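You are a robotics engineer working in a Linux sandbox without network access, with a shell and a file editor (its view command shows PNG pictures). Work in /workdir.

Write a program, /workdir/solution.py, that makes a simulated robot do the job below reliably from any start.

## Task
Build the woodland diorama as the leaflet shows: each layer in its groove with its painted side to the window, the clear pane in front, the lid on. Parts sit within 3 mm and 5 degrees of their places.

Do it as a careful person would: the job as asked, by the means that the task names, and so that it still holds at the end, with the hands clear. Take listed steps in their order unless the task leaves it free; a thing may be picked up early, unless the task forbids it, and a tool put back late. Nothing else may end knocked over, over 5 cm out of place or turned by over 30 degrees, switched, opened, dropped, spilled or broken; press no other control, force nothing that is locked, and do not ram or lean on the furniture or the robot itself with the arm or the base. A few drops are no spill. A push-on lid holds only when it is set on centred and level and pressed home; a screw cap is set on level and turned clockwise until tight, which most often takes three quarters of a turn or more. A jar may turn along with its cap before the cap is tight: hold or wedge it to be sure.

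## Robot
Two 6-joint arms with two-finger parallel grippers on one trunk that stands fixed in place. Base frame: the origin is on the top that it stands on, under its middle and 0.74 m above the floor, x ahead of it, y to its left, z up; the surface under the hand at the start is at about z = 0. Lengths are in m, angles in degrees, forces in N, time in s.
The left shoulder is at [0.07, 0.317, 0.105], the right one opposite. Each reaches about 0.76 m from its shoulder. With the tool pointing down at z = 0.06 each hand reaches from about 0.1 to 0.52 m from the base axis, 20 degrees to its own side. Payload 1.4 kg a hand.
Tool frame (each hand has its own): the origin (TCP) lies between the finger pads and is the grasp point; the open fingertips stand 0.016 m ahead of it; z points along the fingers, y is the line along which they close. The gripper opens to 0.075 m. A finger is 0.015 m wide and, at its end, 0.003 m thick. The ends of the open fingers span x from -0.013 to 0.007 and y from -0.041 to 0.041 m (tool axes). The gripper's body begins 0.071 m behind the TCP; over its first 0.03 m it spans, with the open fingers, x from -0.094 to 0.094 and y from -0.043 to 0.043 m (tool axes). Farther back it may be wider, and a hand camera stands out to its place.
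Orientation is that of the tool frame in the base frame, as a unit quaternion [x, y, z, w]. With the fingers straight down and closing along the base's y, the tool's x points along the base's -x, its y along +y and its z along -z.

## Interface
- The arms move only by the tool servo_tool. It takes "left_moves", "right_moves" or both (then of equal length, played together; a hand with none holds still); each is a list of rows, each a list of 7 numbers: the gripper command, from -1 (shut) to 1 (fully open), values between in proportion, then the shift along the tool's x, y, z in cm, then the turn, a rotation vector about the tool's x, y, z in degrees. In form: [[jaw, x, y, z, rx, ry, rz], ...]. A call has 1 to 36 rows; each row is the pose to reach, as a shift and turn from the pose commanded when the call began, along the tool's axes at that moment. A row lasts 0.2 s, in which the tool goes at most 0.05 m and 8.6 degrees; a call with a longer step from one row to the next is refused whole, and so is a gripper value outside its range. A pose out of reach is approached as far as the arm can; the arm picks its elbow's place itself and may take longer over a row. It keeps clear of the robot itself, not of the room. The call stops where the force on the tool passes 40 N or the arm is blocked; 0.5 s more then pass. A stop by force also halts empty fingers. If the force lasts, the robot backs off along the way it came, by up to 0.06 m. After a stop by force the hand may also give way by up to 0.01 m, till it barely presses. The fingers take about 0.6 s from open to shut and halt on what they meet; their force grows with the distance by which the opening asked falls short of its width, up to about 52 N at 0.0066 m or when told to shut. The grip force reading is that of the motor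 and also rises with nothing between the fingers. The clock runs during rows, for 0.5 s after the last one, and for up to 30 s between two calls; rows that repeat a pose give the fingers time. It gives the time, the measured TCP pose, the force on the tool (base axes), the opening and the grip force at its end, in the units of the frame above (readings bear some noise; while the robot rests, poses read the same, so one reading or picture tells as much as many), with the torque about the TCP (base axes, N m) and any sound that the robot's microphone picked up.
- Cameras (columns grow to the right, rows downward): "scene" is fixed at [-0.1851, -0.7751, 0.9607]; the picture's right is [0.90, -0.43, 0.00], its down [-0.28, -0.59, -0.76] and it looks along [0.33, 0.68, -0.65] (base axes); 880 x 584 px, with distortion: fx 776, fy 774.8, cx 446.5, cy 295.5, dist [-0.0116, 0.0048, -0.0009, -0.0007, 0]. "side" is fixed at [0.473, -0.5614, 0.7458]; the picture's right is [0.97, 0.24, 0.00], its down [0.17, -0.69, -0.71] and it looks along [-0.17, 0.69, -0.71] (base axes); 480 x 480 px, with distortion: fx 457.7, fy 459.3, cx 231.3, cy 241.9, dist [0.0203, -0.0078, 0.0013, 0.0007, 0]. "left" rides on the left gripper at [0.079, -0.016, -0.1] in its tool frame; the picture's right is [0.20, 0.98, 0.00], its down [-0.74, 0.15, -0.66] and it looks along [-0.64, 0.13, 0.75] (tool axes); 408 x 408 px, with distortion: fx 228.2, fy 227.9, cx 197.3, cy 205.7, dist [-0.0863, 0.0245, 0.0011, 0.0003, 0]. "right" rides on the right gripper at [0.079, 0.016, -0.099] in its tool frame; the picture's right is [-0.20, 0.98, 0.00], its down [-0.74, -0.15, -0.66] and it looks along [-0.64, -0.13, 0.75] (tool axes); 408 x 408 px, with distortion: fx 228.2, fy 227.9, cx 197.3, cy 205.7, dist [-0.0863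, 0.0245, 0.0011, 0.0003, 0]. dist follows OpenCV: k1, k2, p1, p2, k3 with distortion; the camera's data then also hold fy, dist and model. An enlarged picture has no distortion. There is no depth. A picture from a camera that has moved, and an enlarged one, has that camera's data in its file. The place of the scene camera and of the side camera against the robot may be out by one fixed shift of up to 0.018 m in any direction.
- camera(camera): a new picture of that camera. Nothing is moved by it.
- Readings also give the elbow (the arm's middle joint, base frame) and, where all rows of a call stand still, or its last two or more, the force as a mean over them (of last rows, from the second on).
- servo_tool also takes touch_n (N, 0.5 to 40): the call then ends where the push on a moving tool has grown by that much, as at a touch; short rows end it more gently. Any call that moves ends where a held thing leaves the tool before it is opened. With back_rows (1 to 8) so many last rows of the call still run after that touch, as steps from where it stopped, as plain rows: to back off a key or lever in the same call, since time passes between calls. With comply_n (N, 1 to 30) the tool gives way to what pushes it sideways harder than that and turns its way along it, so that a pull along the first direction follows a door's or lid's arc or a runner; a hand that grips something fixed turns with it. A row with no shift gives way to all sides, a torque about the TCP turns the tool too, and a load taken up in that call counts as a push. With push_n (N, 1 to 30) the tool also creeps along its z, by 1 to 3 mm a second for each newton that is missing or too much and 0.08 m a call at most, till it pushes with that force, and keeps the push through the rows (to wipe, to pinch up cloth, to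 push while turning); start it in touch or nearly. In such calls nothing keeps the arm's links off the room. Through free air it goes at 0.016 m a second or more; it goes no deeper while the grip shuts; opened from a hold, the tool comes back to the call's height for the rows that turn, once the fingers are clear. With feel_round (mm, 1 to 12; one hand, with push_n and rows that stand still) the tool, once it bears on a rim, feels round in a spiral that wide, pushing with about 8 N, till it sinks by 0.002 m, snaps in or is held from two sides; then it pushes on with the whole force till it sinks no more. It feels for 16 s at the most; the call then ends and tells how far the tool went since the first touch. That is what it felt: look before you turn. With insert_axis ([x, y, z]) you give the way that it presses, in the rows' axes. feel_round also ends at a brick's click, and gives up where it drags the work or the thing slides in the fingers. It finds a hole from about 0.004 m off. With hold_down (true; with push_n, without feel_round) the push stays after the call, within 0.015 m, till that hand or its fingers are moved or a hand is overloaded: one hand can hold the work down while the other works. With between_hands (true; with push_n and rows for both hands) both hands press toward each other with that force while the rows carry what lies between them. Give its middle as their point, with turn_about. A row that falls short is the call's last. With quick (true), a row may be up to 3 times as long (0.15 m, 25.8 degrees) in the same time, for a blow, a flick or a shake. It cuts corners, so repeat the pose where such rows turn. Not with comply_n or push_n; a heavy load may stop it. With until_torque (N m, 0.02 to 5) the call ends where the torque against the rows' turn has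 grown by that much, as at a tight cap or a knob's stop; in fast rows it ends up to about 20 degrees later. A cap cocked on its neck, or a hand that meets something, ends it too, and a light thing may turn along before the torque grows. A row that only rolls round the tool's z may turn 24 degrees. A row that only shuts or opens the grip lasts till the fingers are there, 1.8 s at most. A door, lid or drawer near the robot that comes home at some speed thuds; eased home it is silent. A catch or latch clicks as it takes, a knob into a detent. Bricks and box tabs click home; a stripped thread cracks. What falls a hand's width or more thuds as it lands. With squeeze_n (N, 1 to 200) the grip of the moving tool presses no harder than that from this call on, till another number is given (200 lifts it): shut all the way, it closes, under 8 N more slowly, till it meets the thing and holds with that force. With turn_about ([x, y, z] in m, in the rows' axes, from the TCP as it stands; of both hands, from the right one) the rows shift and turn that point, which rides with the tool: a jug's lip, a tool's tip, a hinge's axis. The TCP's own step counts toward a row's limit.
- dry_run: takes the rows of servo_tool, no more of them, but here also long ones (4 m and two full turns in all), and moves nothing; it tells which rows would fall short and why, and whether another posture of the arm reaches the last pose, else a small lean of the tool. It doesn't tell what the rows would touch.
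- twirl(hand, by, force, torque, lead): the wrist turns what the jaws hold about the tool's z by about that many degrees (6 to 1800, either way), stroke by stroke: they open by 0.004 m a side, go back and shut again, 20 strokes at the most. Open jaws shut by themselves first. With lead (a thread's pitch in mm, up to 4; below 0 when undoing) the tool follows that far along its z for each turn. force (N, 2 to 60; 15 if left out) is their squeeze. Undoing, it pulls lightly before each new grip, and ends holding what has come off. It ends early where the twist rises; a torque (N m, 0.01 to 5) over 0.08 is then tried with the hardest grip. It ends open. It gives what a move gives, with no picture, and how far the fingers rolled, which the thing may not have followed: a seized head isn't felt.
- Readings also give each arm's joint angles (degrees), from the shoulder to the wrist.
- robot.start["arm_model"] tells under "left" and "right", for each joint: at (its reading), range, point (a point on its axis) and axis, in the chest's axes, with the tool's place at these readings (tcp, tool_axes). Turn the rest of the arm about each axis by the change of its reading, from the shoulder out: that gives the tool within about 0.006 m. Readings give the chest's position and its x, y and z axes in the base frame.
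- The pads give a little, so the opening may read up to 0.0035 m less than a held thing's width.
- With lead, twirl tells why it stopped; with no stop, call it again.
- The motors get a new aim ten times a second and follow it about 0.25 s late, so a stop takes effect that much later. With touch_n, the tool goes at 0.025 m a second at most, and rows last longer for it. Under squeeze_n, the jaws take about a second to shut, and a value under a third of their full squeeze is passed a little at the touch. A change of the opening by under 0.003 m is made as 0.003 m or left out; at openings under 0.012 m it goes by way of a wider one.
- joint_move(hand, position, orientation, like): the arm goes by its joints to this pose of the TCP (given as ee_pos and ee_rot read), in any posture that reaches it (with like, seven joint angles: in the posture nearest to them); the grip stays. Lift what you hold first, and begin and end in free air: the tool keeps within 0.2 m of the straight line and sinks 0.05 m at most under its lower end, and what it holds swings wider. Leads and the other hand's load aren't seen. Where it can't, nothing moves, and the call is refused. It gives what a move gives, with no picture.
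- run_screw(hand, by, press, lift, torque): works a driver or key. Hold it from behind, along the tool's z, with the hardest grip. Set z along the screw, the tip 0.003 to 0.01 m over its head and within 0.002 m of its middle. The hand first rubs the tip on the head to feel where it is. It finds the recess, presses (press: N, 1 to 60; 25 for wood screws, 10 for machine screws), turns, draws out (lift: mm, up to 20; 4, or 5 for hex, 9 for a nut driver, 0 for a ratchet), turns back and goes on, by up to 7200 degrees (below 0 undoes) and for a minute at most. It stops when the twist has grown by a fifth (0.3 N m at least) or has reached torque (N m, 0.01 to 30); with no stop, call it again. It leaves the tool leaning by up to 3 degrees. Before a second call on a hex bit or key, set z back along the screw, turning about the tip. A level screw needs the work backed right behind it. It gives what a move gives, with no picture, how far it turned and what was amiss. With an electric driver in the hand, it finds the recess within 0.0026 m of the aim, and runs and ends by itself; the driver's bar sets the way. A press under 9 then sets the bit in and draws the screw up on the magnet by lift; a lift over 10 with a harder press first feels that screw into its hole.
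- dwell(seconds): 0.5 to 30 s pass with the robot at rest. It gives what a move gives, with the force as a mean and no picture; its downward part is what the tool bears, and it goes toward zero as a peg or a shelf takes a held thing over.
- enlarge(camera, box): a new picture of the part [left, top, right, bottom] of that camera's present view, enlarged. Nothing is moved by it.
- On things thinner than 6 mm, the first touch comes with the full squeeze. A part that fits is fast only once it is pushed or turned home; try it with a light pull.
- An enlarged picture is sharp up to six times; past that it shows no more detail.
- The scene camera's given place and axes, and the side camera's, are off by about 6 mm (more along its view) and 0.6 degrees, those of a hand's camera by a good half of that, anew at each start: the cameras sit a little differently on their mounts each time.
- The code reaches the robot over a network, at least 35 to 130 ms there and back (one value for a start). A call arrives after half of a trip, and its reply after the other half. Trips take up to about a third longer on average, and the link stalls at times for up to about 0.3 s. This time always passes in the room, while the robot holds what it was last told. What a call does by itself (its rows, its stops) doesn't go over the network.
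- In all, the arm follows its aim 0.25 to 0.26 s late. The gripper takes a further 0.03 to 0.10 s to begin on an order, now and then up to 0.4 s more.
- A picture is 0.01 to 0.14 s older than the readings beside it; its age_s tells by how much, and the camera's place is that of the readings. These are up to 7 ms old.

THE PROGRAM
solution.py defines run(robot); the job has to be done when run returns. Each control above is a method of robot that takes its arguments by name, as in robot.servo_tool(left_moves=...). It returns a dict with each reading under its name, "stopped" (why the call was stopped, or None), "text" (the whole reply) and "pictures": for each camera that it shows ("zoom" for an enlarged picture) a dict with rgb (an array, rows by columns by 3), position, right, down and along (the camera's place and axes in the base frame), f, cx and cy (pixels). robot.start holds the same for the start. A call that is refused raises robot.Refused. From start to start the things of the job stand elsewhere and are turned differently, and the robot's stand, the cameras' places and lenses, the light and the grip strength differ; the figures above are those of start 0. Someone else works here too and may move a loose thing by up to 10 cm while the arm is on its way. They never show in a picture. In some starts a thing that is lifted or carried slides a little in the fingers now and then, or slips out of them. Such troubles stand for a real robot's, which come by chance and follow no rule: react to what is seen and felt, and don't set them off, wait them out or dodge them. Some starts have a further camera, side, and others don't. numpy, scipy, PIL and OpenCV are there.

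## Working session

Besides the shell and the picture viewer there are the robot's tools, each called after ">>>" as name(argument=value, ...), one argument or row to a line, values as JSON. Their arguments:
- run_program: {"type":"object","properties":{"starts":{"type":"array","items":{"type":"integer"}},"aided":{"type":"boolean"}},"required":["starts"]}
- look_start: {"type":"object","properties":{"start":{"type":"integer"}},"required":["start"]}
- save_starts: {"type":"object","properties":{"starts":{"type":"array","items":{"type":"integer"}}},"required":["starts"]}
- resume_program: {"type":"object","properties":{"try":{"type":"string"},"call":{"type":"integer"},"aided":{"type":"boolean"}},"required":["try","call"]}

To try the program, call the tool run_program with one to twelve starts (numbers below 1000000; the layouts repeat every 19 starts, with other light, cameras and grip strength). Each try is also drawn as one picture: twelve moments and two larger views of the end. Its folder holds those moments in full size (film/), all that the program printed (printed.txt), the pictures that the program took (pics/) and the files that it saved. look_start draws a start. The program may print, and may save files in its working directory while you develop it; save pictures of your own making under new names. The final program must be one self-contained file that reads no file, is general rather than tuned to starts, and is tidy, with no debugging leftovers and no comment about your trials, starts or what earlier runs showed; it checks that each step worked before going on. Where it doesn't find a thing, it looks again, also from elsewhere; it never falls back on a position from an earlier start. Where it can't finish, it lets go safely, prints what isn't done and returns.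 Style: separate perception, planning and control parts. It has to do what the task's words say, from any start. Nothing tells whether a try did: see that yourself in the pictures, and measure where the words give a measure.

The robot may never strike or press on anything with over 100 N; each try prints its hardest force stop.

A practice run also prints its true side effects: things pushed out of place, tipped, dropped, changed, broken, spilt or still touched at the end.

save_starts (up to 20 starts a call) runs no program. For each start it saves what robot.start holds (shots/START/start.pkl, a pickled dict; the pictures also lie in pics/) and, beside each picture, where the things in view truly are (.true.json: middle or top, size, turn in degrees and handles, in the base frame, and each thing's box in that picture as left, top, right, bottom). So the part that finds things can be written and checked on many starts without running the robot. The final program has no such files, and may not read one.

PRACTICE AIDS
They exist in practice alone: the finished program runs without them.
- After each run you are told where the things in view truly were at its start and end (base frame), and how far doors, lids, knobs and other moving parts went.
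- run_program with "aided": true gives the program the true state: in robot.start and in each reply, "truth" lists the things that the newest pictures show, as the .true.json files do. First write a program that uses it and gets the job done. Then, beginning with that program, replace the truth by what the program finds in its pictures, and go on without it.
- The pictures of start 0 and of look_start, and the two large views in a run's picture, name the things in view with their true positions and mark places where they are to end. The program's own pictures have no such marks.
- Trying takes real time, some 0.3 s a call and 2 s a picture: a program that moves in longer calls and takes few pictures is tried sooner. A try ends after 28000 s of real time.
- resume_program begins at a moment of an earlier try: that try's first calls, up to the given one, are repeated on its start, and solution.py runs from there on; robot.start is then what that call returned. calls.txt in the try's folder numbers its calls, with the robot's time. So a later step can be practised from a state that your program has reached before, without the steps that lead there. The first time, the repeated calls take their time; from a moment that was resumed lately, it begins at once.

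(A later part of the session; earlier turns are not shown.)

View /workdir/v/sc1.png

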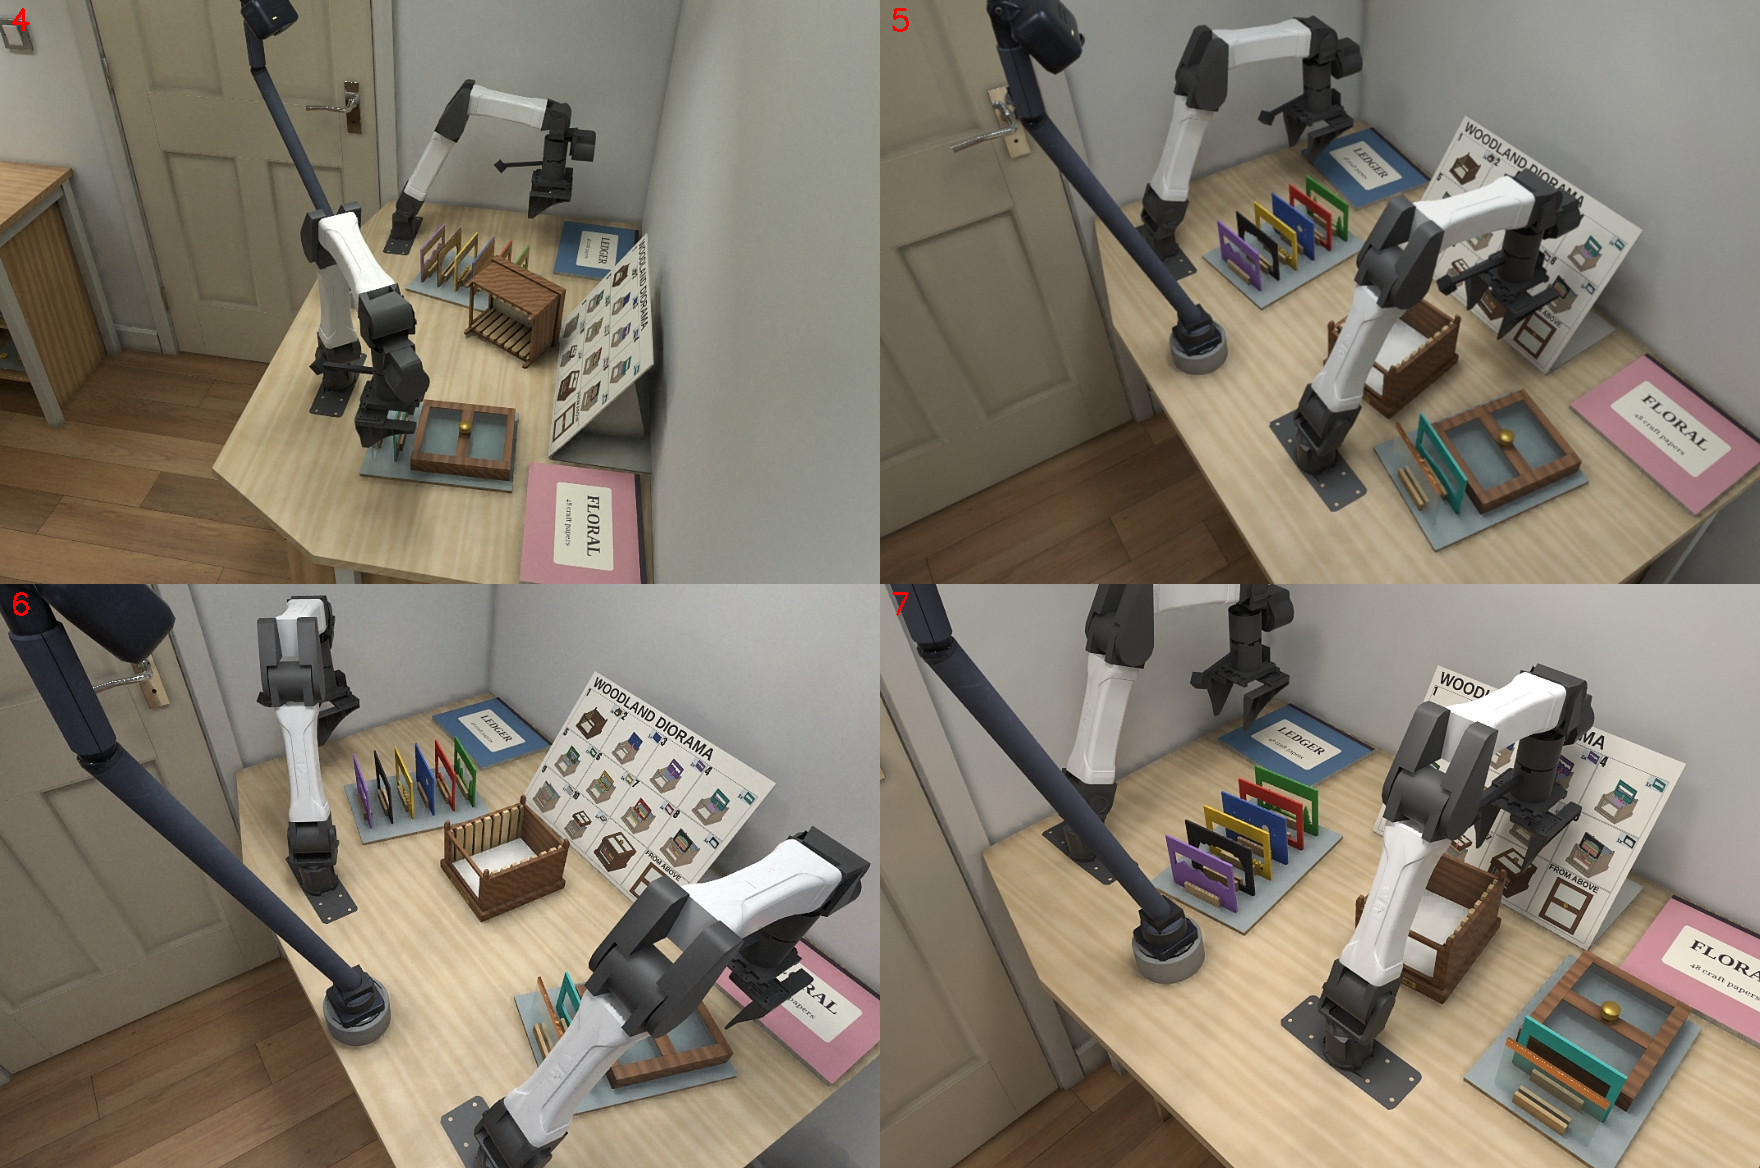

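```bash
cd /workdir; python3 -c "
import pickle,cv2,numpy as np
ims=[]
for s in list(range(8,19))+[4]:
    d=pickle.load(open(f'shots/{s}/start.pkl','rb'))
    im=d['pictures']['scene' if s!=4 else 'side']['rgb'][:,:,::-1].copy()
    if s==4: im=im[60:60+319]
    im=cv2.resize(im,(660,438),interpolation=cv2.INTER_AREA)
    cv2.putText(im,str(s),(10,30),0,1,(0,0,255),2)
    ims.append(im)
cv2.imwrite('v/a.png',np.vstack([np.hstack(ims[3*k:3*k+3]) for k in range(4)]))
"; python3 -c "
import json
for t in json.load(open('/workdir/shots/4/pics/000_scene.true.json'))['things'][:1]: print(t)"
```

```text
{'name': 'diorama case', 'centre': [0.396, -0.097, 0.082], 'size': [0.16, 0.184, 0.123], 'yaw': 99.0, 'tilt': 94, 'foot_top_z': [-0.007, 0.171], 'box': [464, 254, 566, 369]}
```

View /workdir/v/a.png

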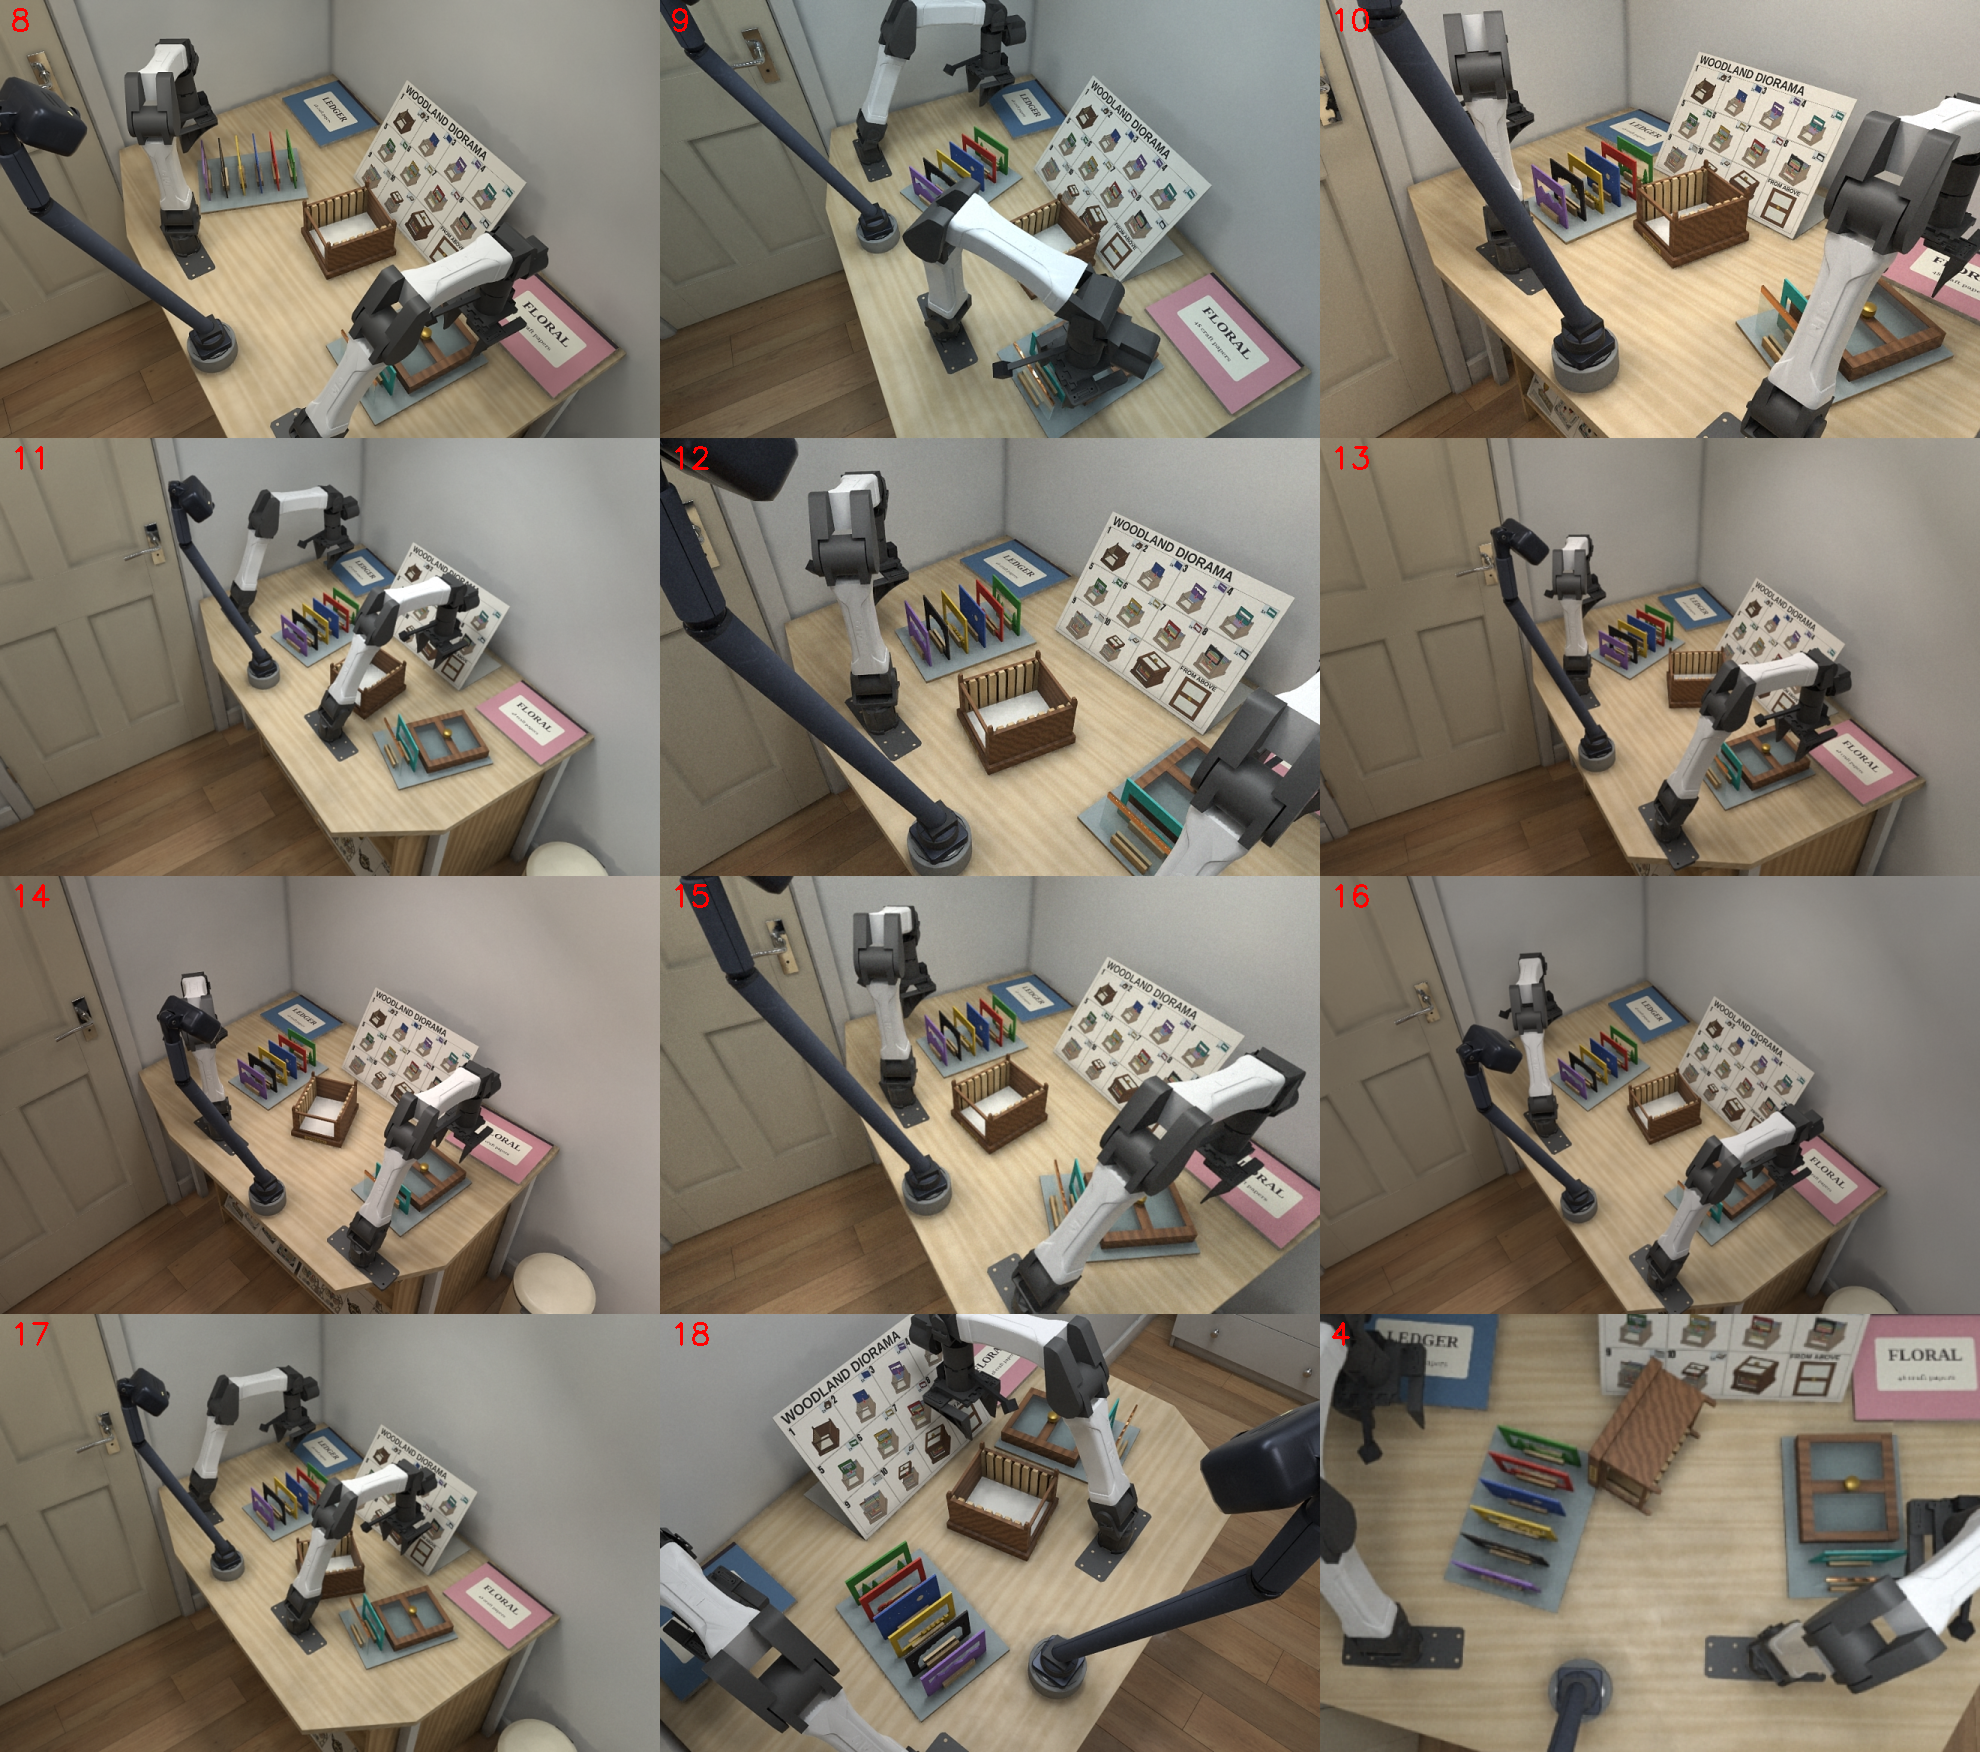

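```bash
cd /workdir; cat > solution.py <<'EOF'
import numpy as np, pickle
def proj(p, X):
    d=np.array(X)-p['position']
    return np.array([p['cx']+p['f']*d@p['right']/(d@p['along']), p['cy']+p['f']*d@p['down']/(d@p['along'])]), p['f']/(d@p['along'])
def run(robot):
    s=robot.start
    T={t['name']:t for t in s['truth']} if isinstance(s['truth'],list) else None
    print(type(s['truth']), s['truth'])
    out=[]
    for cam in ['scene','side']:
        p=s['pictures'][cam]
        for name,r in [('diorama leaflet',0.25),('diorama case',0.14),('layer rack',0.19),('lid board',0.19)]:
            if name not in T: continue
            c,k=proj(p,T[name]['centre'])
            h,w=p['rgb'].shape[:2]
            box=[int(max(0,c[0]-k*r)),int(max(0,c[1]-k*r)),int(min(w,c[0]+k*r)),int(min(h,c[1]+k*r))]
            z=robot.enlarge(camera=cam,box=box)
            print(cam,name,box,z['text'],{a:(b if a!='rgb' else b.shape) for a,b in z['pictures']['zoom'].items()}, list(z))
            out.append((cam,name,z))
    z=robot.enlarge(camera='left',box=[0,0,408,408]); out.append(('left','',z))
    print({a:(b if a!='rgb' else b.shape) for a,b in z['pictures']['zoom'].items()})
    z=robot.enlarge(camera='right',box=[100,0,300,200]); out.append(('right','',z))
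    print({a:(b if a!='rgb' else b.shape) for a,b in z['pictures']['zoom'].items()})
    z=robot.enlarge(camera='right',box=[100,0,200,200]); out.append(('right','',z))
    print({a:(b if a!='rgb' else b.shape) for a,b in z['pictures']['zoom'].items()})
    z=robot.servo_tool(right_moves=[[1,0,0,-2,0,0,0]])
    print(list(z),z['text'],list(z['pictures']), z.get('truth'))
    z=robot.dry_run(right_moves=[[1,0,0,-2,0,0,0],[1,-40,0,-2,0,0,0]])
    print(z)
    print([a for a in dir(robot) if not a.startswith('_')])
    pickle.dump(out,open('out.pkl','wb'))
EOF
```

```text
(no output)
```

>>> run_program(
  starts=[12,18],
  aided=true,
)

```text
start 12: the program ran to its end; ended at 2 s after 13 calls; force stops 0; side effects: none; picture: runs/002_start12/film.png
truly, at the start (base frame, m): diorama case middle [0.256, 0.119, 0.062], turned -105.0 degrees; blue sky layer middle [0.367, 0.404, 0.058], turned -101.0 degrees; purple mountain layer middle [0.234, 0.428, 0.058], turned -101.0 degrees; teal hill layer middle [0.268, -0.198, 0.058], turned -92.0 degrees; green fir layer middle [0.455, 0.387, 0.058], turned -101.0 degrees; yellow fence layer middle [0.323, 0.412, 0.058], turned -101.0 degrees; red toadstool layer middle [0.411, 0.395, 0.058], turned -101.0 degrees; black bough layer middle [0.279, 0.42, 0.058], turned -101.0 degrees; clear pane middle [0.226, -0.197, 0.058], turned -92.0 degrees; skylight lid middle [0.39, -0.203, 0.036], turned -92.0 degrees; lid board middle [0.348, -0.201, 0.014], turned -92.0 degrees; layer rack middle [0.345, 0.408, 0.014], turned -101.0 degrees; floral paper pad middle [0.63, -0.325, 0.006], turned -88.0 degrees; door lever middle [-0.111, 0.772, 0.281], turned to -0.0 degrees (shut 0.0, open 40.0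); diorama leaflet middle [0.627, 0.084, 0.133], turned -90.0 degrees
truly, at the end (base frame, m): diorama case middle [0.256, 0.119, 0.062], turned -105.0 degrees; blue sky layer middle [0.367, 0.404, 0.058], turned -101.0 degrees; purple mountain layer middle [0.234, 0.428, 0.058], turned -101.0 degrees; teal hill layer middle [0.268, -0.198, 0.058], turned -92.0 degrees; green fir layer middle [0.455, 0.387, 0.058], turned -101.0 degrees; yellow fence layer middle [0.323, 0.412, 0.058], turned -101.0 degrees; red toadstool layer middle [0.411, 0.395, 0.058], turned -101.0 degrees; black bough layer middle [0.279, 0.42, 0.058], turned -101.0 degrees; clear pane middle [0.226, -0.197, 0.058], turned -92.0 degrees; skylight lid middle [0.39, -0.203, 0.036], turned -92.0 degrees; lid board middle [0.348, -0.201, 0.014], turned -92.0 degrees; layer rack middle [0.345, 0.408, 0.014], turned -101.0 degrees; floral paper pad middle [0.63, -0.325, 0.006], turned -88.0 degrees; door lever middle [-0.111, 0.772, 0.281], turned to -0.0 degrees (shut 0.0, open 40.0); diorama leaflet middle [0.627, 0.084, 0.133], turned -90.0 degrees
truly, parts that move: door lever turns from 0 (shut) to 40 (open) degrees: -0 at the start, -0 to -0 on the way, -0 at the end
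hes the last pose from here)', 'right hand would fall short': 'row 1, 2 (row 1: joint 4 at its end (1 is at the shoulder); short by 0.016 m and 0.0 degrees; no clear posture reaches the last pose from here)', 'truth': [{'name': 'diorama case', 'centre': [0.256, 0.119, 0.062], 'size': [0.16, 0.184, 0.123], 'yaw': -105.0, 'tilt': 0, 'foot_top_z': [0.0, 0.123]}, {'name': 'blue sky layer', 'centre': [0.367, 0.404, 0.058], 'size': [0.13, 0.004, 0.1], 'yaw': -101.0, 'tilt': 0, 'foot_top_z': [0.008, 0.108]}, {'name': 'purple mountain layer', 'centre': [0.234, 0.428, 0.058], 'size': [0.13, 0.004, 0.1], 'yaw': -101.0, 'tilt': 0, 'foot_top_z': [0.008, 0.108]}, {'name': 'teal hill layer', 'centre': [0.268, -0.198, 0.058], 'size': [0.13, 0.004, 0.1], 'yaw': -92.0, 'tilt': 0, 'foot_top_z': [0.008, 0.108]}, {'name': 'green fir layer', 'centre': [0.455, 0.387, 0.058], 'size': [0.13, 0.004, 0.1], 'yaw': -101.0, 'tilt': 0, 'foot_top_z': [0.008, 0.108]}, {'name': 'yellow fence layer', 'centre': [0.323, 0.412, 0.058], 'size': [0.13, 0.004, 0.1], 'yaw': -101.0, 'tilt': 0, 'foot_top_z': [0.008, 0.108]}, {'name': 'red toadstool layer', 'centre': [0.411, 0.395, 0.058], 'size': [0.13, 0.004, 0.1], 'yaw': -101.0, 'tilt': 0, 'foot_top_z': [0.008, 0.108]}, {'name': 'black bough layer', 'centre': [0.279, 0.42, 0.058], 'size': [0.13, 0.004, 0.1], 'yaw': -101.0, 'tilt': 0, 'foot_top_z': [0.008, 0.108]}, {'name': 'clear pane', 'centre': [0.226, -0.197, 0.058], 'size': [0.13, 0.004, 0.1], 'yaw': -92.0, 'tilt': 0, 'foot_top_z': [0.008, 0.108]}, {'name': 'skylight lid', 'centre': [0.39, -0.203, 0.036], 'size': [0.158, 0.182, 0.055], 'yaw': -92.0, 'tilt': 0, 'foot_top_z': [0.008, 0.063]}, {'name': 'lid board', 'centre': [0.348, -0.201, 0.014], 'size': [0.2, 0.28, 0.028], 'yaw': -92.0, 'tilt': 0, 'foot_top_z':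 [0.0, 0.028]}, {'name': 'layer rack', 'centre': [0.345, 0.408, 0.014], 'size': [0.2, 0.28, 0.028], 'yaw': -101.0, 'tilt': 0, 'foot_top_z': [0.0, 0.028]}, {'name': 'floral paper pad', 'centre': [0.63, -0.325, 0.006], 'size': [0.254, 0.203, 0.011], 'yaw': -88.0, 'tilt': 0, 'foot_top_z': [0.0, 0.011]}, {'name': 'door lever', 'centre': [-0.111, 0.772, 0.281], 'handles': [[-0.142, 0.694, 0.282]], 'moves': 'turns', 'axis': [0.0, -1.0, 0.0], 'pivot': [-0.072, 0.752, 0.28], 'now': -0.0, 'shut_open': [0.0, 40.0]}, {'name': 'diorama leaflet', 'centre': [0.627, 0.084, 0.133], 'size': [0.42, 0.193, 0.265], 'yaw': -90.0, 'tilt': 0, 'foot_top_z': [0.0, 0.265]}], 'pictures': {}}
['Refused', 'start']

start 18: the program ran to its end; ended at 2 s after 13 calls; force stops 0; side effects: none; picture: runs/002_start18/film.png
truly, at the start (base frame, m): diorama case middle [0.276, -0.21, 0.062], turned -79.0 degrees; blue sky layer middle [0.268, 0.081, 0.058], turned -102.0 degrees; purple mountain layer middle [0.136, 0.11, 0.058], turned -102.0 degrees; teal hill layer middle [0.208, -0.484, 0.058], turned -80.0 degrees; green fir layer middle [0.356, 0.062, 0.058], turned -102.0 degrees; yellow fence layer middle [0.224, 0.091, 0.058], turned -102.0 degrees; red toadstool layer middle [0.312, 0.071, 0.058], turned -102.0 degrees; black bough layer middle [0.18, 0.1, 0.058], turned -102.0 degrees; clear pane middle [0.166, -0.491, 0.058], turned -80.0 degrees; skylight lid middle [0.328, -0.463, 0.036], turned -80.0 degrees; diorama leaflet middle [0.559, -0.2, 0.133], turned -90.0 degrees; ledger paper pad middle [0.58, 0.31, 0.006], turned -93.0 degrees; lid board middle [0.287, -0.47, 0.014], turned -80.0 degrees; layer rack middle [0.246, 0.086, 0.014], turned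 -102.0 degrees; floral paper pad middle [0.58, -0.575, 0.006], turned -88.0 degrees
truly, at the end (base frame, m): diorama case middle [0.276, -0.21, 0.062], turned -79.0 degrees; blue sky layer middle [0.268, 0.081, 0.058], turned -102.0 degrees; purple mountain layer middle [0.136, 0.11, 0.058], turned -102.0 degrees; teal hill layer middle [0.208, -0.484, 0.058], turned -80.0 degrees; green fir layer middle [0.356, 0.062, 0.058], turned -102.0 degrees; yellow fence layer middle [0.224, 0.091, 0.058], turned -102.0 degrees; red toadstool layer middle [0.312, 0.071, 0.058], turned -102.0 degrees; black bough layer middle [0.18, 0.1, 0.058], turned -102.0 degrees; clear pane middle [0.166, -0.491, 0.058], turned -80.0 degrees; skylight lid middle [0.328, -0.463, 0.036], turned -80.0 degrees; diorama leaflet middle [0.559, -0.2, 0.133], turned -90.0 degrees; ledger paper pad middle [0.58, 0.31, 0.006], turned -93.0 degrees; lid board middle [0.287, -0.47, 0.014], turned -80.0 degrees; layer rack middle [0.246, 0.086, 0.014], turned -102.0 degrees; floral paper pad middle [0.58, -0.575, 0.006], turned -88.0 degrees
the shoulder); short by 0.015 m and 0.0 degrees; no clear posture reaches the last pose from here)', 'right hand would fall short': 'row 1, 2 (row 1: joint 4 at its end (1 is at the shoulder); short by 0.015 m and 0.0 degrees; no clear posture reaches the last pose from here)', 'truth': [{'name': 'diorama case', 'centre': [0.276, -0.21, 0.062], 'size': [0.16, 0.184, 0.123], 'yaw': -79.0, 'tilt': 0, 'foot_top_z': [0.0, 0.123]}, {'name': 'blue sky layer', 'centre': [0.268, 0.081, 0.058], 'size': [0.13, 0.004, 0.1], 'yaw': -102.0, 'tilt': 0, 'foot_top_z': [0.008, 0.108]}, {'name': 'purple mountain layer', 'centre': [0.136, 0.11, 0.058], 'size': [0.13, 0.004, 0.1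], 'yaw': -102.0, 'tilt': 0, 'foot_top_z': [0.008, 0.108]}, {'name': 'teal hill layer', 'centre': [0.208, -0.484, 0.058], 'size': [0.13, 0.004, 0.1], 'yaw': -80.0, 'tilt': 0, 'foot_top_z': [0.008, 0.108]}, {'name': 'green fir layer', 'centre': [0.356, 0.062, 0.058], 'size': [0.13, 0.004, 0.1], 'yaw': -102.0, 'tilt': 0, 'foot_top_z': [0.008, 0.108]}, {'name': 'yellow fence layer', 'centre': [0.224, 0.091, 0.058], 'size': [0.13, 0.004, 0.1], 'yaw': -102.0, 'tilt': 0, 'foot_top_z': [0.008, 0.108]}, {'name': 'red toadstool layer', 'centre': [0.312, 0.071, 0.058], 'size': [0.13, 0.004, 0.1], 'yaw': -102.0, 'tilt': 0, 'foot_top_z': [0.008, 0.108]}, {'name': 'black bough layer', 'centre': [0.18, 0.1, 0.058], 'size': [0.13, 0.004, 0.1], 'yaw': -102.0, 'tilt': 0, 'foot_top_z': [0.008, 0.108]}, {'name': 'clear pane', 'centre': [0.166, -0.491, 0.058], 'size': [0.13, 0.004, 0.1], 'yaw': -80.0, 'tilt': 0, 'foot_top_z': [0.008, 0.108]}, {'name': 'skylight lid', 'centre': [0.328, -0.463, 0.036], 'size': [0.158, 0.182, 0.055], 'yaw': -80.0, 'tilt': 0, 'foot_top_z': [0.008, 0.063]}, {'name': 'diorama leaflet', 'centre': [0.559, -0.2, 0.133], 'size': [0.42, 0.193, 0.265], 'yaw': -90.0, 'tilt': 0, 'foot_top_z': [0.0, 0.265]}, {'name': 'ledger paper pad', 'centre': [0.58, 0.31, 0.006], 'size': [0.254, 0.203, 0.011], 'yaw': -93.0, 'tilt': 0, 'foot_top_z': [0.0, 0.011]}, {'name': 'lid board', 'centre': [0.287, -0.47, 0.014], 'size': [0.2, 0.28, 0.028], 'yaw': -80.0, 'tilt': 0, 'foot_top_z': [0.0, 0.028]}, {'name': 'layer rack', 'centre': [0.246, 0.086, 0.014], 'size': [0.2, 0.28, 0.028], 'yaw': -102.0, 'tilt': 0, 'foot_top_z': [0.0, 0.028]}, {'name': 'floral paper pad', 'centre': [0.58, -0.575, 0.006], 'size': [0.254, 0.203, 0.011], 'yaw': -88.0, 'tilt': 0, 'foot_top_z': [0.0, 0.011]}], 'pictures':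 {}}
['Refused', 'start']
```

```bash
cd /workdir; ls runs/002_start12 runs/002_start12/pics; tail -n +2 runs/002_start12/printed.txt | cut -c1-700 | sed 's/\[{.name.*//' | tail -42; cat runs/002_start12/calls.txt | tail -4
```

```text
runs/002_start12:
calls.txt
film
film.png
out.pkl
pics
printed.txt
solution.py

runs/002_start12/pics:
000_left.json
000_left.png
000_right.json
000_right.png
000_scene.json
000_scene.png
000_side.json
000_side.png
001_zoom.json
001_zoom.png
002_zoom.json
002_zoom.png
003_zoom.json
003_zoom.png
004_zoom.json
004_zoom.png
005_zoom.json
005_zoom.png
006_zoom.json
006_zoom.png
007_zoom.json
007_zoom.png
008_zoom.json
008_zoom.png
009_zoom.json
009_zoom.png
010_zoom.json
010_zoom.png
011_zoom.json
011_zoom.png
scene diorama leaflet [512, 69, 827, 384] 1.83 times; it has an f, cx and cy of its own {'position': array([-0.1848, -0.3766,  0.7755]), 'right': array([ 0.7876, -0.6162,  0.    ]), 'down': array([-0.4161, -0.5319, -0.7375]), 'along': array([ 0.4544,  0.5809, -0.6753]), 'f': 1234.3, 'cx': 48.4, 'cy': 416.7, 'age_s': 0.09, 'rgb': (580, 880, 3)} ['stopped', 'text', '1.83 times; it has an f, cx and cy of its own', 'truth', 'pictures']
scene diorama case [378, 253, 572, 447] 2.98 times; it has an f, cx and cy of its own {'position': array([-0.1848, -0.3766,  0.7755]), 'right': array([ 0.7876, -0.6162,  0.    ]), 'down': array([-0.4161, -0.5319, -0.7375]), 'along': array([ 0.4544,  0.5809, -0.6753]), 'f': 2009.6, 'cx': 354.5, 'cy': 127.0, 'age_s': 0.073, 'rgb': (580, 880, 3)} ['stopped', 'text', '2.98 times; it has an f, cx and cy of its own', 'truth', 'pictures']
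scene layer rack [303, 147, 515, 358] 2.74 times; it has an f, cx and cy of its own {'position': array([-0.1848, -0.3766,  0.7755]), 'right': array([ 0.7876, -0.6162,  0.    ]), 'down': array([-0.4161, -0.5319, -0.7375]), 'along': array([ 0.4544,  0.5809, -0.6753]), 'f': 1849.4, 'cx': 542.8, 'cy': 408.2, 'age_s': 0.096, 'rgb': (580, 880, 3)} ['stopped', 'text', '2.74 times; it has an f, cx and cy of its own', 'truth', 'pictures']
scene lid board [541, 339, 840, 584] 2.34 times; it has an f, cx and cy of its own {'position': array([-0.1848, -0.3766,  0.7755]), 'right': array([ 0.7876, -0.6162,  0.    ]), 'down': array([-0.4161, -0.5319, -0.7375]), 'along': array([ 0.4544,  0.5809, -0.6753]), 'f': 1579.6, 'cx': -135.4, 'cy': -102.3, 'age_s': 0.089, 'rgb': (580, 880, 3)} ['stopped', 'text', '2.34 times; it has an f, cx and cy of its own', 'truth', 'pictures']
side diorama leaflet [249, 116, 429, 296] 2.67 times; it has an f, cx and cy of its own {'position': array([-0.5625, -0.8025,  1.2638]), 'right': array([ 0.7482, -0.6635,  0.    ]), 'down': array([-0.4351, -0.4907, -0.755 ]), 'along': array([ 0.5009,  0.5649, -0.6558]), 'f': 1766.1, 'cx': -47.4, 'cy': 335.5, 'age_s': 0.092, 'rgb': (480, 480, 3)} ['stopped', 'text', '2.67 times; it has an f, cx and cy of its own', 'truth', 'pictures']
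side diorama case [177, 226, 285, 333] 4.45 times; it has an f, cx and cy of its own {'position': array([-0.5625, -0.8025,  1.2638]), 'right': array([ 0.7482, -0.6635,  0.    ]), 'down': array([-0.4351, -0.4907, -0.755 ]), 'along': array([ 0.5009,  0.5649, -0.6558]), 'f': 2937.6, 'cx': 241.2, 'cy': 73.5, 'age_s': 0.085, 'rgb': (480, 480, 3)} ['stopped', 'text', '4.45 times; it has an f, cx and cy of its own', 'truth', 'pictures']
side layer rack [125, 162, 253, 290] 3.75 times; it has an f, cx and cy of its own {'position': array([-0.5625, -0.8025,  1.2638]), 'right': array([ 0.7482, -0.6635,  0.    ]), 'down': array([-0.4351, -0.4907, -0.755 ]), 'along': array([ 0.5009,  0.5649, -0.6558]), 'f': 2478.3, 'cx': 398.6, 'cy': 299.3, 'age_s': 0.101, 'rgb': (480, 480, 3)} ['stopped', 'text', '3.75 times; it has an f, cx and cy of its own', 'truth', 'pictures']
side lid board [268, 267, 424, 422] 3.08 times; it has an f, cx and cy of its own {'position': array([-0.5625, -0.8025,  1.2638]), 'right': array([ 0.7482, -0.6635,  0.    ]), 'down': array([-0.4351, -0.4907, -0.755 ]), 'along': array([ 0.5009,  0.5649, -0.6558]), 'f': 2037.6, 'cx': -113.0, 'cy': -74.3, 'age_s': 0.094, 'rgb': (480, 480, 3)} ['stopped', 'text', '3.08 times; it has an f, cx and cy of its own', 'truth', 'pictures']
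{'position': array([0.0794, 0.52  , 0.2313]), 'right': array([-0.2153,  0.9766, -0.0018]), 'down': array([0.7427, 0.1649, 0.649 ]), 'along': array([ 0.6342,  0.1383, -0.7607]), 'f': 210.5, 'cx': 197.5, 'cy': 206.5, 'age_s': 0.079, 'rgb': (408, 408, 3)}
{'position': array([ 0.3187, -0.28  ,  0.2294]), 'right': array([0.2092, 0.9779, 0.0092]), 'down': array([ 0.732 , -0.1628,  0.6617]), 'along': array([ 0.6485, -0.1318, -0.7497]), 'f': 431.1, 'cx': 198.6, 'cy': 418.6, 'age_s': 0.084, 'rgb': (408, 408, 3)}
{'position': array([ 0.3187, -0.28  ,  0.2294]), 'right': array([0.2092, 0.9779, 0.0092]), 'down': array([ 0.732 , -0.1628,  0.6617]), 'along': array([ 0.6485, -0.1318, -0.7497]), 'f': 431.1, 'cx': 300.2, 'cy': 418.6, 'age_s': 0.077, 'rgb': (408, 408, 3)}
['stopped', 'text', 'time_s', 'left_ee_pos', 'left_ee_rot', 'left_ft_force', 'left_moment', 'left_width', 'left_grasp_force', 'left_joint angles', 'left_elbow', 'right_ee_pos', 'right_ee_rot', 'right_ft_force', 'right_moment', 'right_width', 'right_grasp_force', 'right_joint angles', 'right_elbow', "right joints allow a turn about the tool's z of", 'chest position', 'chest axes', 'truth', 'pictures'] time_s: 1.4
left_ee_pos: [0.1572, 0.5371, 0.1305]
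left_ee_rot: [-0.005, 1.0, -0.002, -0.005]
left_ft_force: [-0.1, -0.3, 0.0]
left_moment: [0.01, 0.0, -0.02]
left_width: 0.075
left_grasp_force: 0.1
left_joint angles: [-59.0, 1.3, 0.0, 102.2, 77.0, 90.4, -58.4]
left_elbow: [0.073, 0.322, 0.369]
right_ee_pos: [0.4029, -0.2958, 0.1507]
right_ee_rot: [0.003, 1.0, 0.004, 0.014]
right_ft_force: [-3.0, 0.0, -1.3]
right_moment: [0.0, -0.05, 0.0]
right_width: 0.075
right_grasp_force: 0.0
right_joint angles: [0.4, 25.3, 0.0, 67.5, 85.7, 89.5, 0.7]
right_elbow: [0.1929, -0.2991, 0.3441]
right joints allow a turn about the tool's z of: [120.0, -120.0]
chest position: [0.0, -0.0, 0.1051]
chest axes: [[1.0, 0.0, 0.0], [0.0, 1.0, 0.0], [0.0, 0.0, 1.0]] [] 
{'stopped': None, 'text': 'right hand would fall short: row 1, 2 (row 1: joint 4 at its end (1 is at the shoulder); short by 0.016 m and 0.0 degrees; no clear posture reaches the last pose from here)', 'right hand would fall short': 'row 1, 2 (row 1: joint 4 at its end (1 is at the shoulder); short by 0.016 m and 0.0 degrees; no clear posture reaches the last pose from here)', 'truth': 
['Refused', 'start']
10 0.6 s enlarge
11 0.7 s enlarge
12 1.4 s servo_tool
13 1.5 s dry_run
```

```bash
cd /workdir; python3 -c "
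import cv2,numpy as np
a=[cv2.imread(f'runs/002_start{s}/pics/00{k}_zoom.png')[:,130:750] for s,k in [(12,1),(12,2),(12,3),(18,2),(18,3),(18,4)]]
cv2.imwrite('v/a.png',np.vstack([np.hstack(a[:3]),np.hstack(a[3:])]))"
```

```text
(no output)
```

View /workdir/v/a.png

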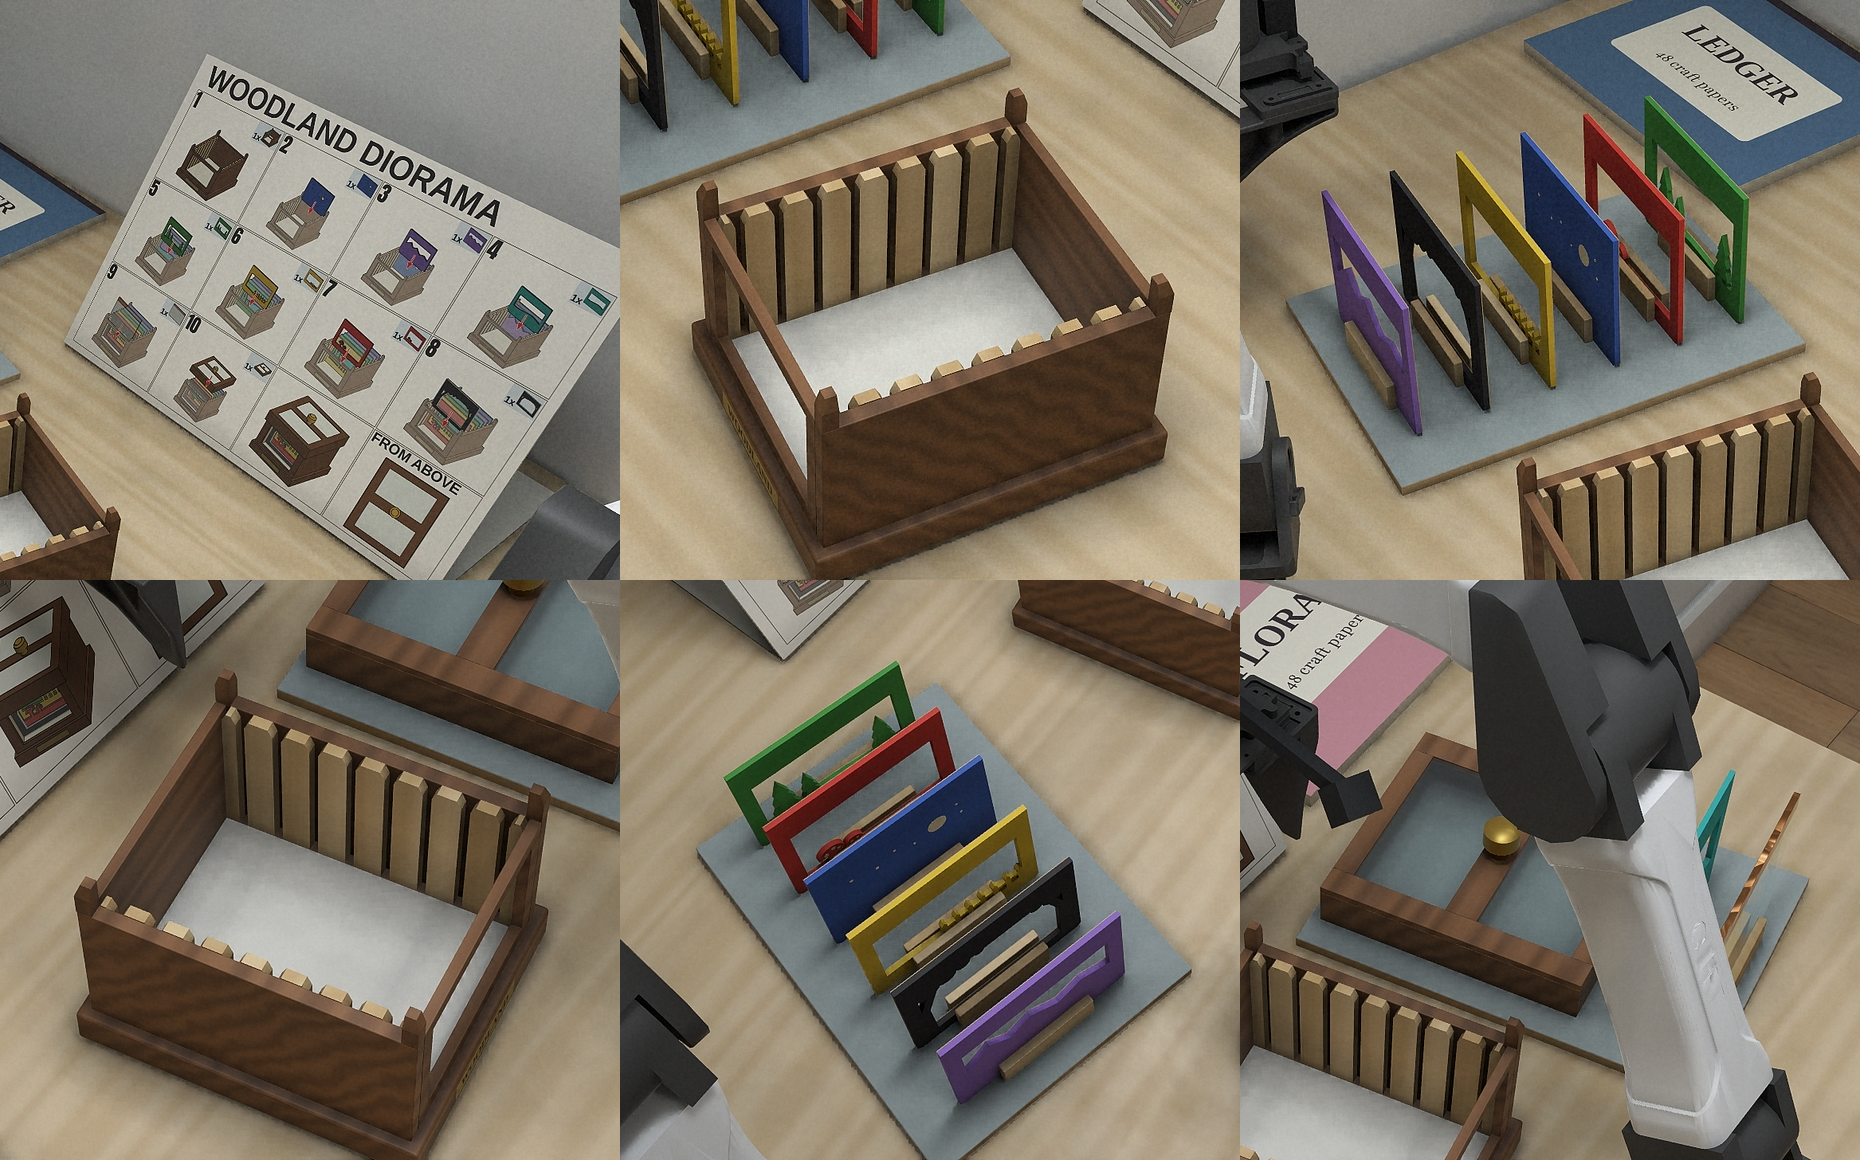

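```bash
mkdir -p /workdir/src /workdir/dev; cd /workdir
cat > dev/kin0.py <<'EOF'
import numpy as np, pickle, json, glob
from scipy.spatial.transform import Rotation as Rot
def fk_model(m,q):
    T=np.eye(4)
    for i in range(7):
        a=np.array(m['axis'][i]); 
        if not a.any(): continue
        a=a/np.linalg.norm(a); p=np.array(m['point'][i])
        R=Rot.from_rotvec(a*np.radians(q[i]-m['at'][i])).as_matrix()
        S=np.eye(4); S[:3,:3]=R; S[:3,3]=p-R@p
        T=T@S
        if VERB: print(i,np.round(T[:3,:3]@p+T[:3,3],4),np.round(T[:3,:3]@a,4))
    E=np.eye(4); E[:3,:3]=np.array(m['tool_axes']).T; E[:3,3]=m['tcp']
    return T@E
VERB=1
if __name__=='__main__':
  for s in (0,9):
    d=pickle.load(open(f'shots/{s}/start.pkl','rb'))
    print(d['chest position'])
    for h in ['left','right']:
        print(np.round(fk_model(d['arm_model'][h],[0,0,0,90,0,90,0]),4))
EOF
python3 dev/kin0.py
```

```text
[-0.0002, -0.0001, 0.1052]
0 [ 0.06    0.3    -0.0409] [ 0.  0. -1.]
1 [0.08 0.3  0.  ] [0. 1. 0.]
3 [0.0799 0.3    0.264 ] [ 0.  1. -0.]
4 [0.325  0.2999 0.3241] [ 0.  1. -0.]
5 [0.399  0.2999 0.3635] [-1.e-04  0.e+00  1.e+00]
6 [0.4343 0.3    0.324 ] [-1.e+00 -1.e-04  0.e+00]
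[[ 0.000e+00 -1.000e-04  1.000e+00  5.654e-01]
 [-1.000e-04  1.000e+00  1.000e-04  3.000e-01]
 [-1.000e+00 -0.000e+00 -0.000e+00  2.800e-01]
 [ 0.000e+00  0.000e+00  0.000e+00  1.000e+00]]
0 [ 0.06   -0.3    -0.0409] [0. 0. 1.]
1 [ 0.08 -0.3   0.  ] [ 1.e-04  1.e+00 -0.e+00]
3 [ 0.08  -0.3    0.264] [ 1.e-04  1.e+00 -0.e+00]
4 [ 0.325  -0.3     0.3241] [ 1.e-04  1.e+00 -0.e+00]
5 [ 0.399  -0.3     0.3636] [ 0. -0. -1.]
6 [ 0.4343 -0.3     0.3241] [ 1.e+00 -2.e-04 -0.e+00]
[[ 0.000e+00  1.000e-04  1.000e+00  5.653e-01]
 [-0.000e+00  1.000e+00 -2.000e-04 -3.000e-01]
 [-1.000e+00  0.000e+00 -0.000e+00  2.801e-01]
 [ 0.000e+00  0.000e+00  0.000e+00  1.000e+00]]
[0.0001, -0.0001, 0.1049]
0 [ 0.06    0.3    -0.0409] [ 0.  0. -1.]
1 [0.08 0.3  0.  ] [ 0.  1. -0.]
3 [0.08  0.3   0.264] [ 0.  1. -0.]
4 [0.325 0.3   0.324] [ 0.  1. -0.]
5 [0.399  0.2999 0.3636] [ 1.e-04 -0.e+00  1.e+00]
6 [0.4343 0.3    0.324 ] [-1.e+00 -1.e-04  0.e+00]
[[-0.000e+00 -0.000e+00  1.000e+00  5.653e-01]
 [ 0.000e+00  1.000e+00  1.000e-04  3.000e-01]
 [-1.000e+00 -0.000e+00 -0.000e+00  2.800e-01]
 [ 0.000e+00  0.000e+00  0.000e+00  1.000e+00]]
0 [ 0.06   -0.3    -0.0409] [0. 0. 1.]
1 [ 0.08 -0.3  -0.  ] [0. 1. 0.]
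3 [ 0.08  -0.3    0.264] [ 0.  1. -0.]
4 [ 0.325 -0.3    0.324] [ 0.  1. -0.]
5 [ 0.399  -0.3001  0.3635] [ 0. -0. -1.]
6 [ 0.4343 -0.3     0.324 ] [1. 0. 0.]
[[-0.000e+00 -0.000e+00  1.000e+00  5.653e-01]
 [ 1.000e-04  1.000e+00  0.000e+00 -3.000e-01]
 [-1.000e+00  1.000e-04  0.000e+00  2.800e-01]
 [ 0.000e+00  0.000e+00  0.000e+00  1.000e+00]]
```

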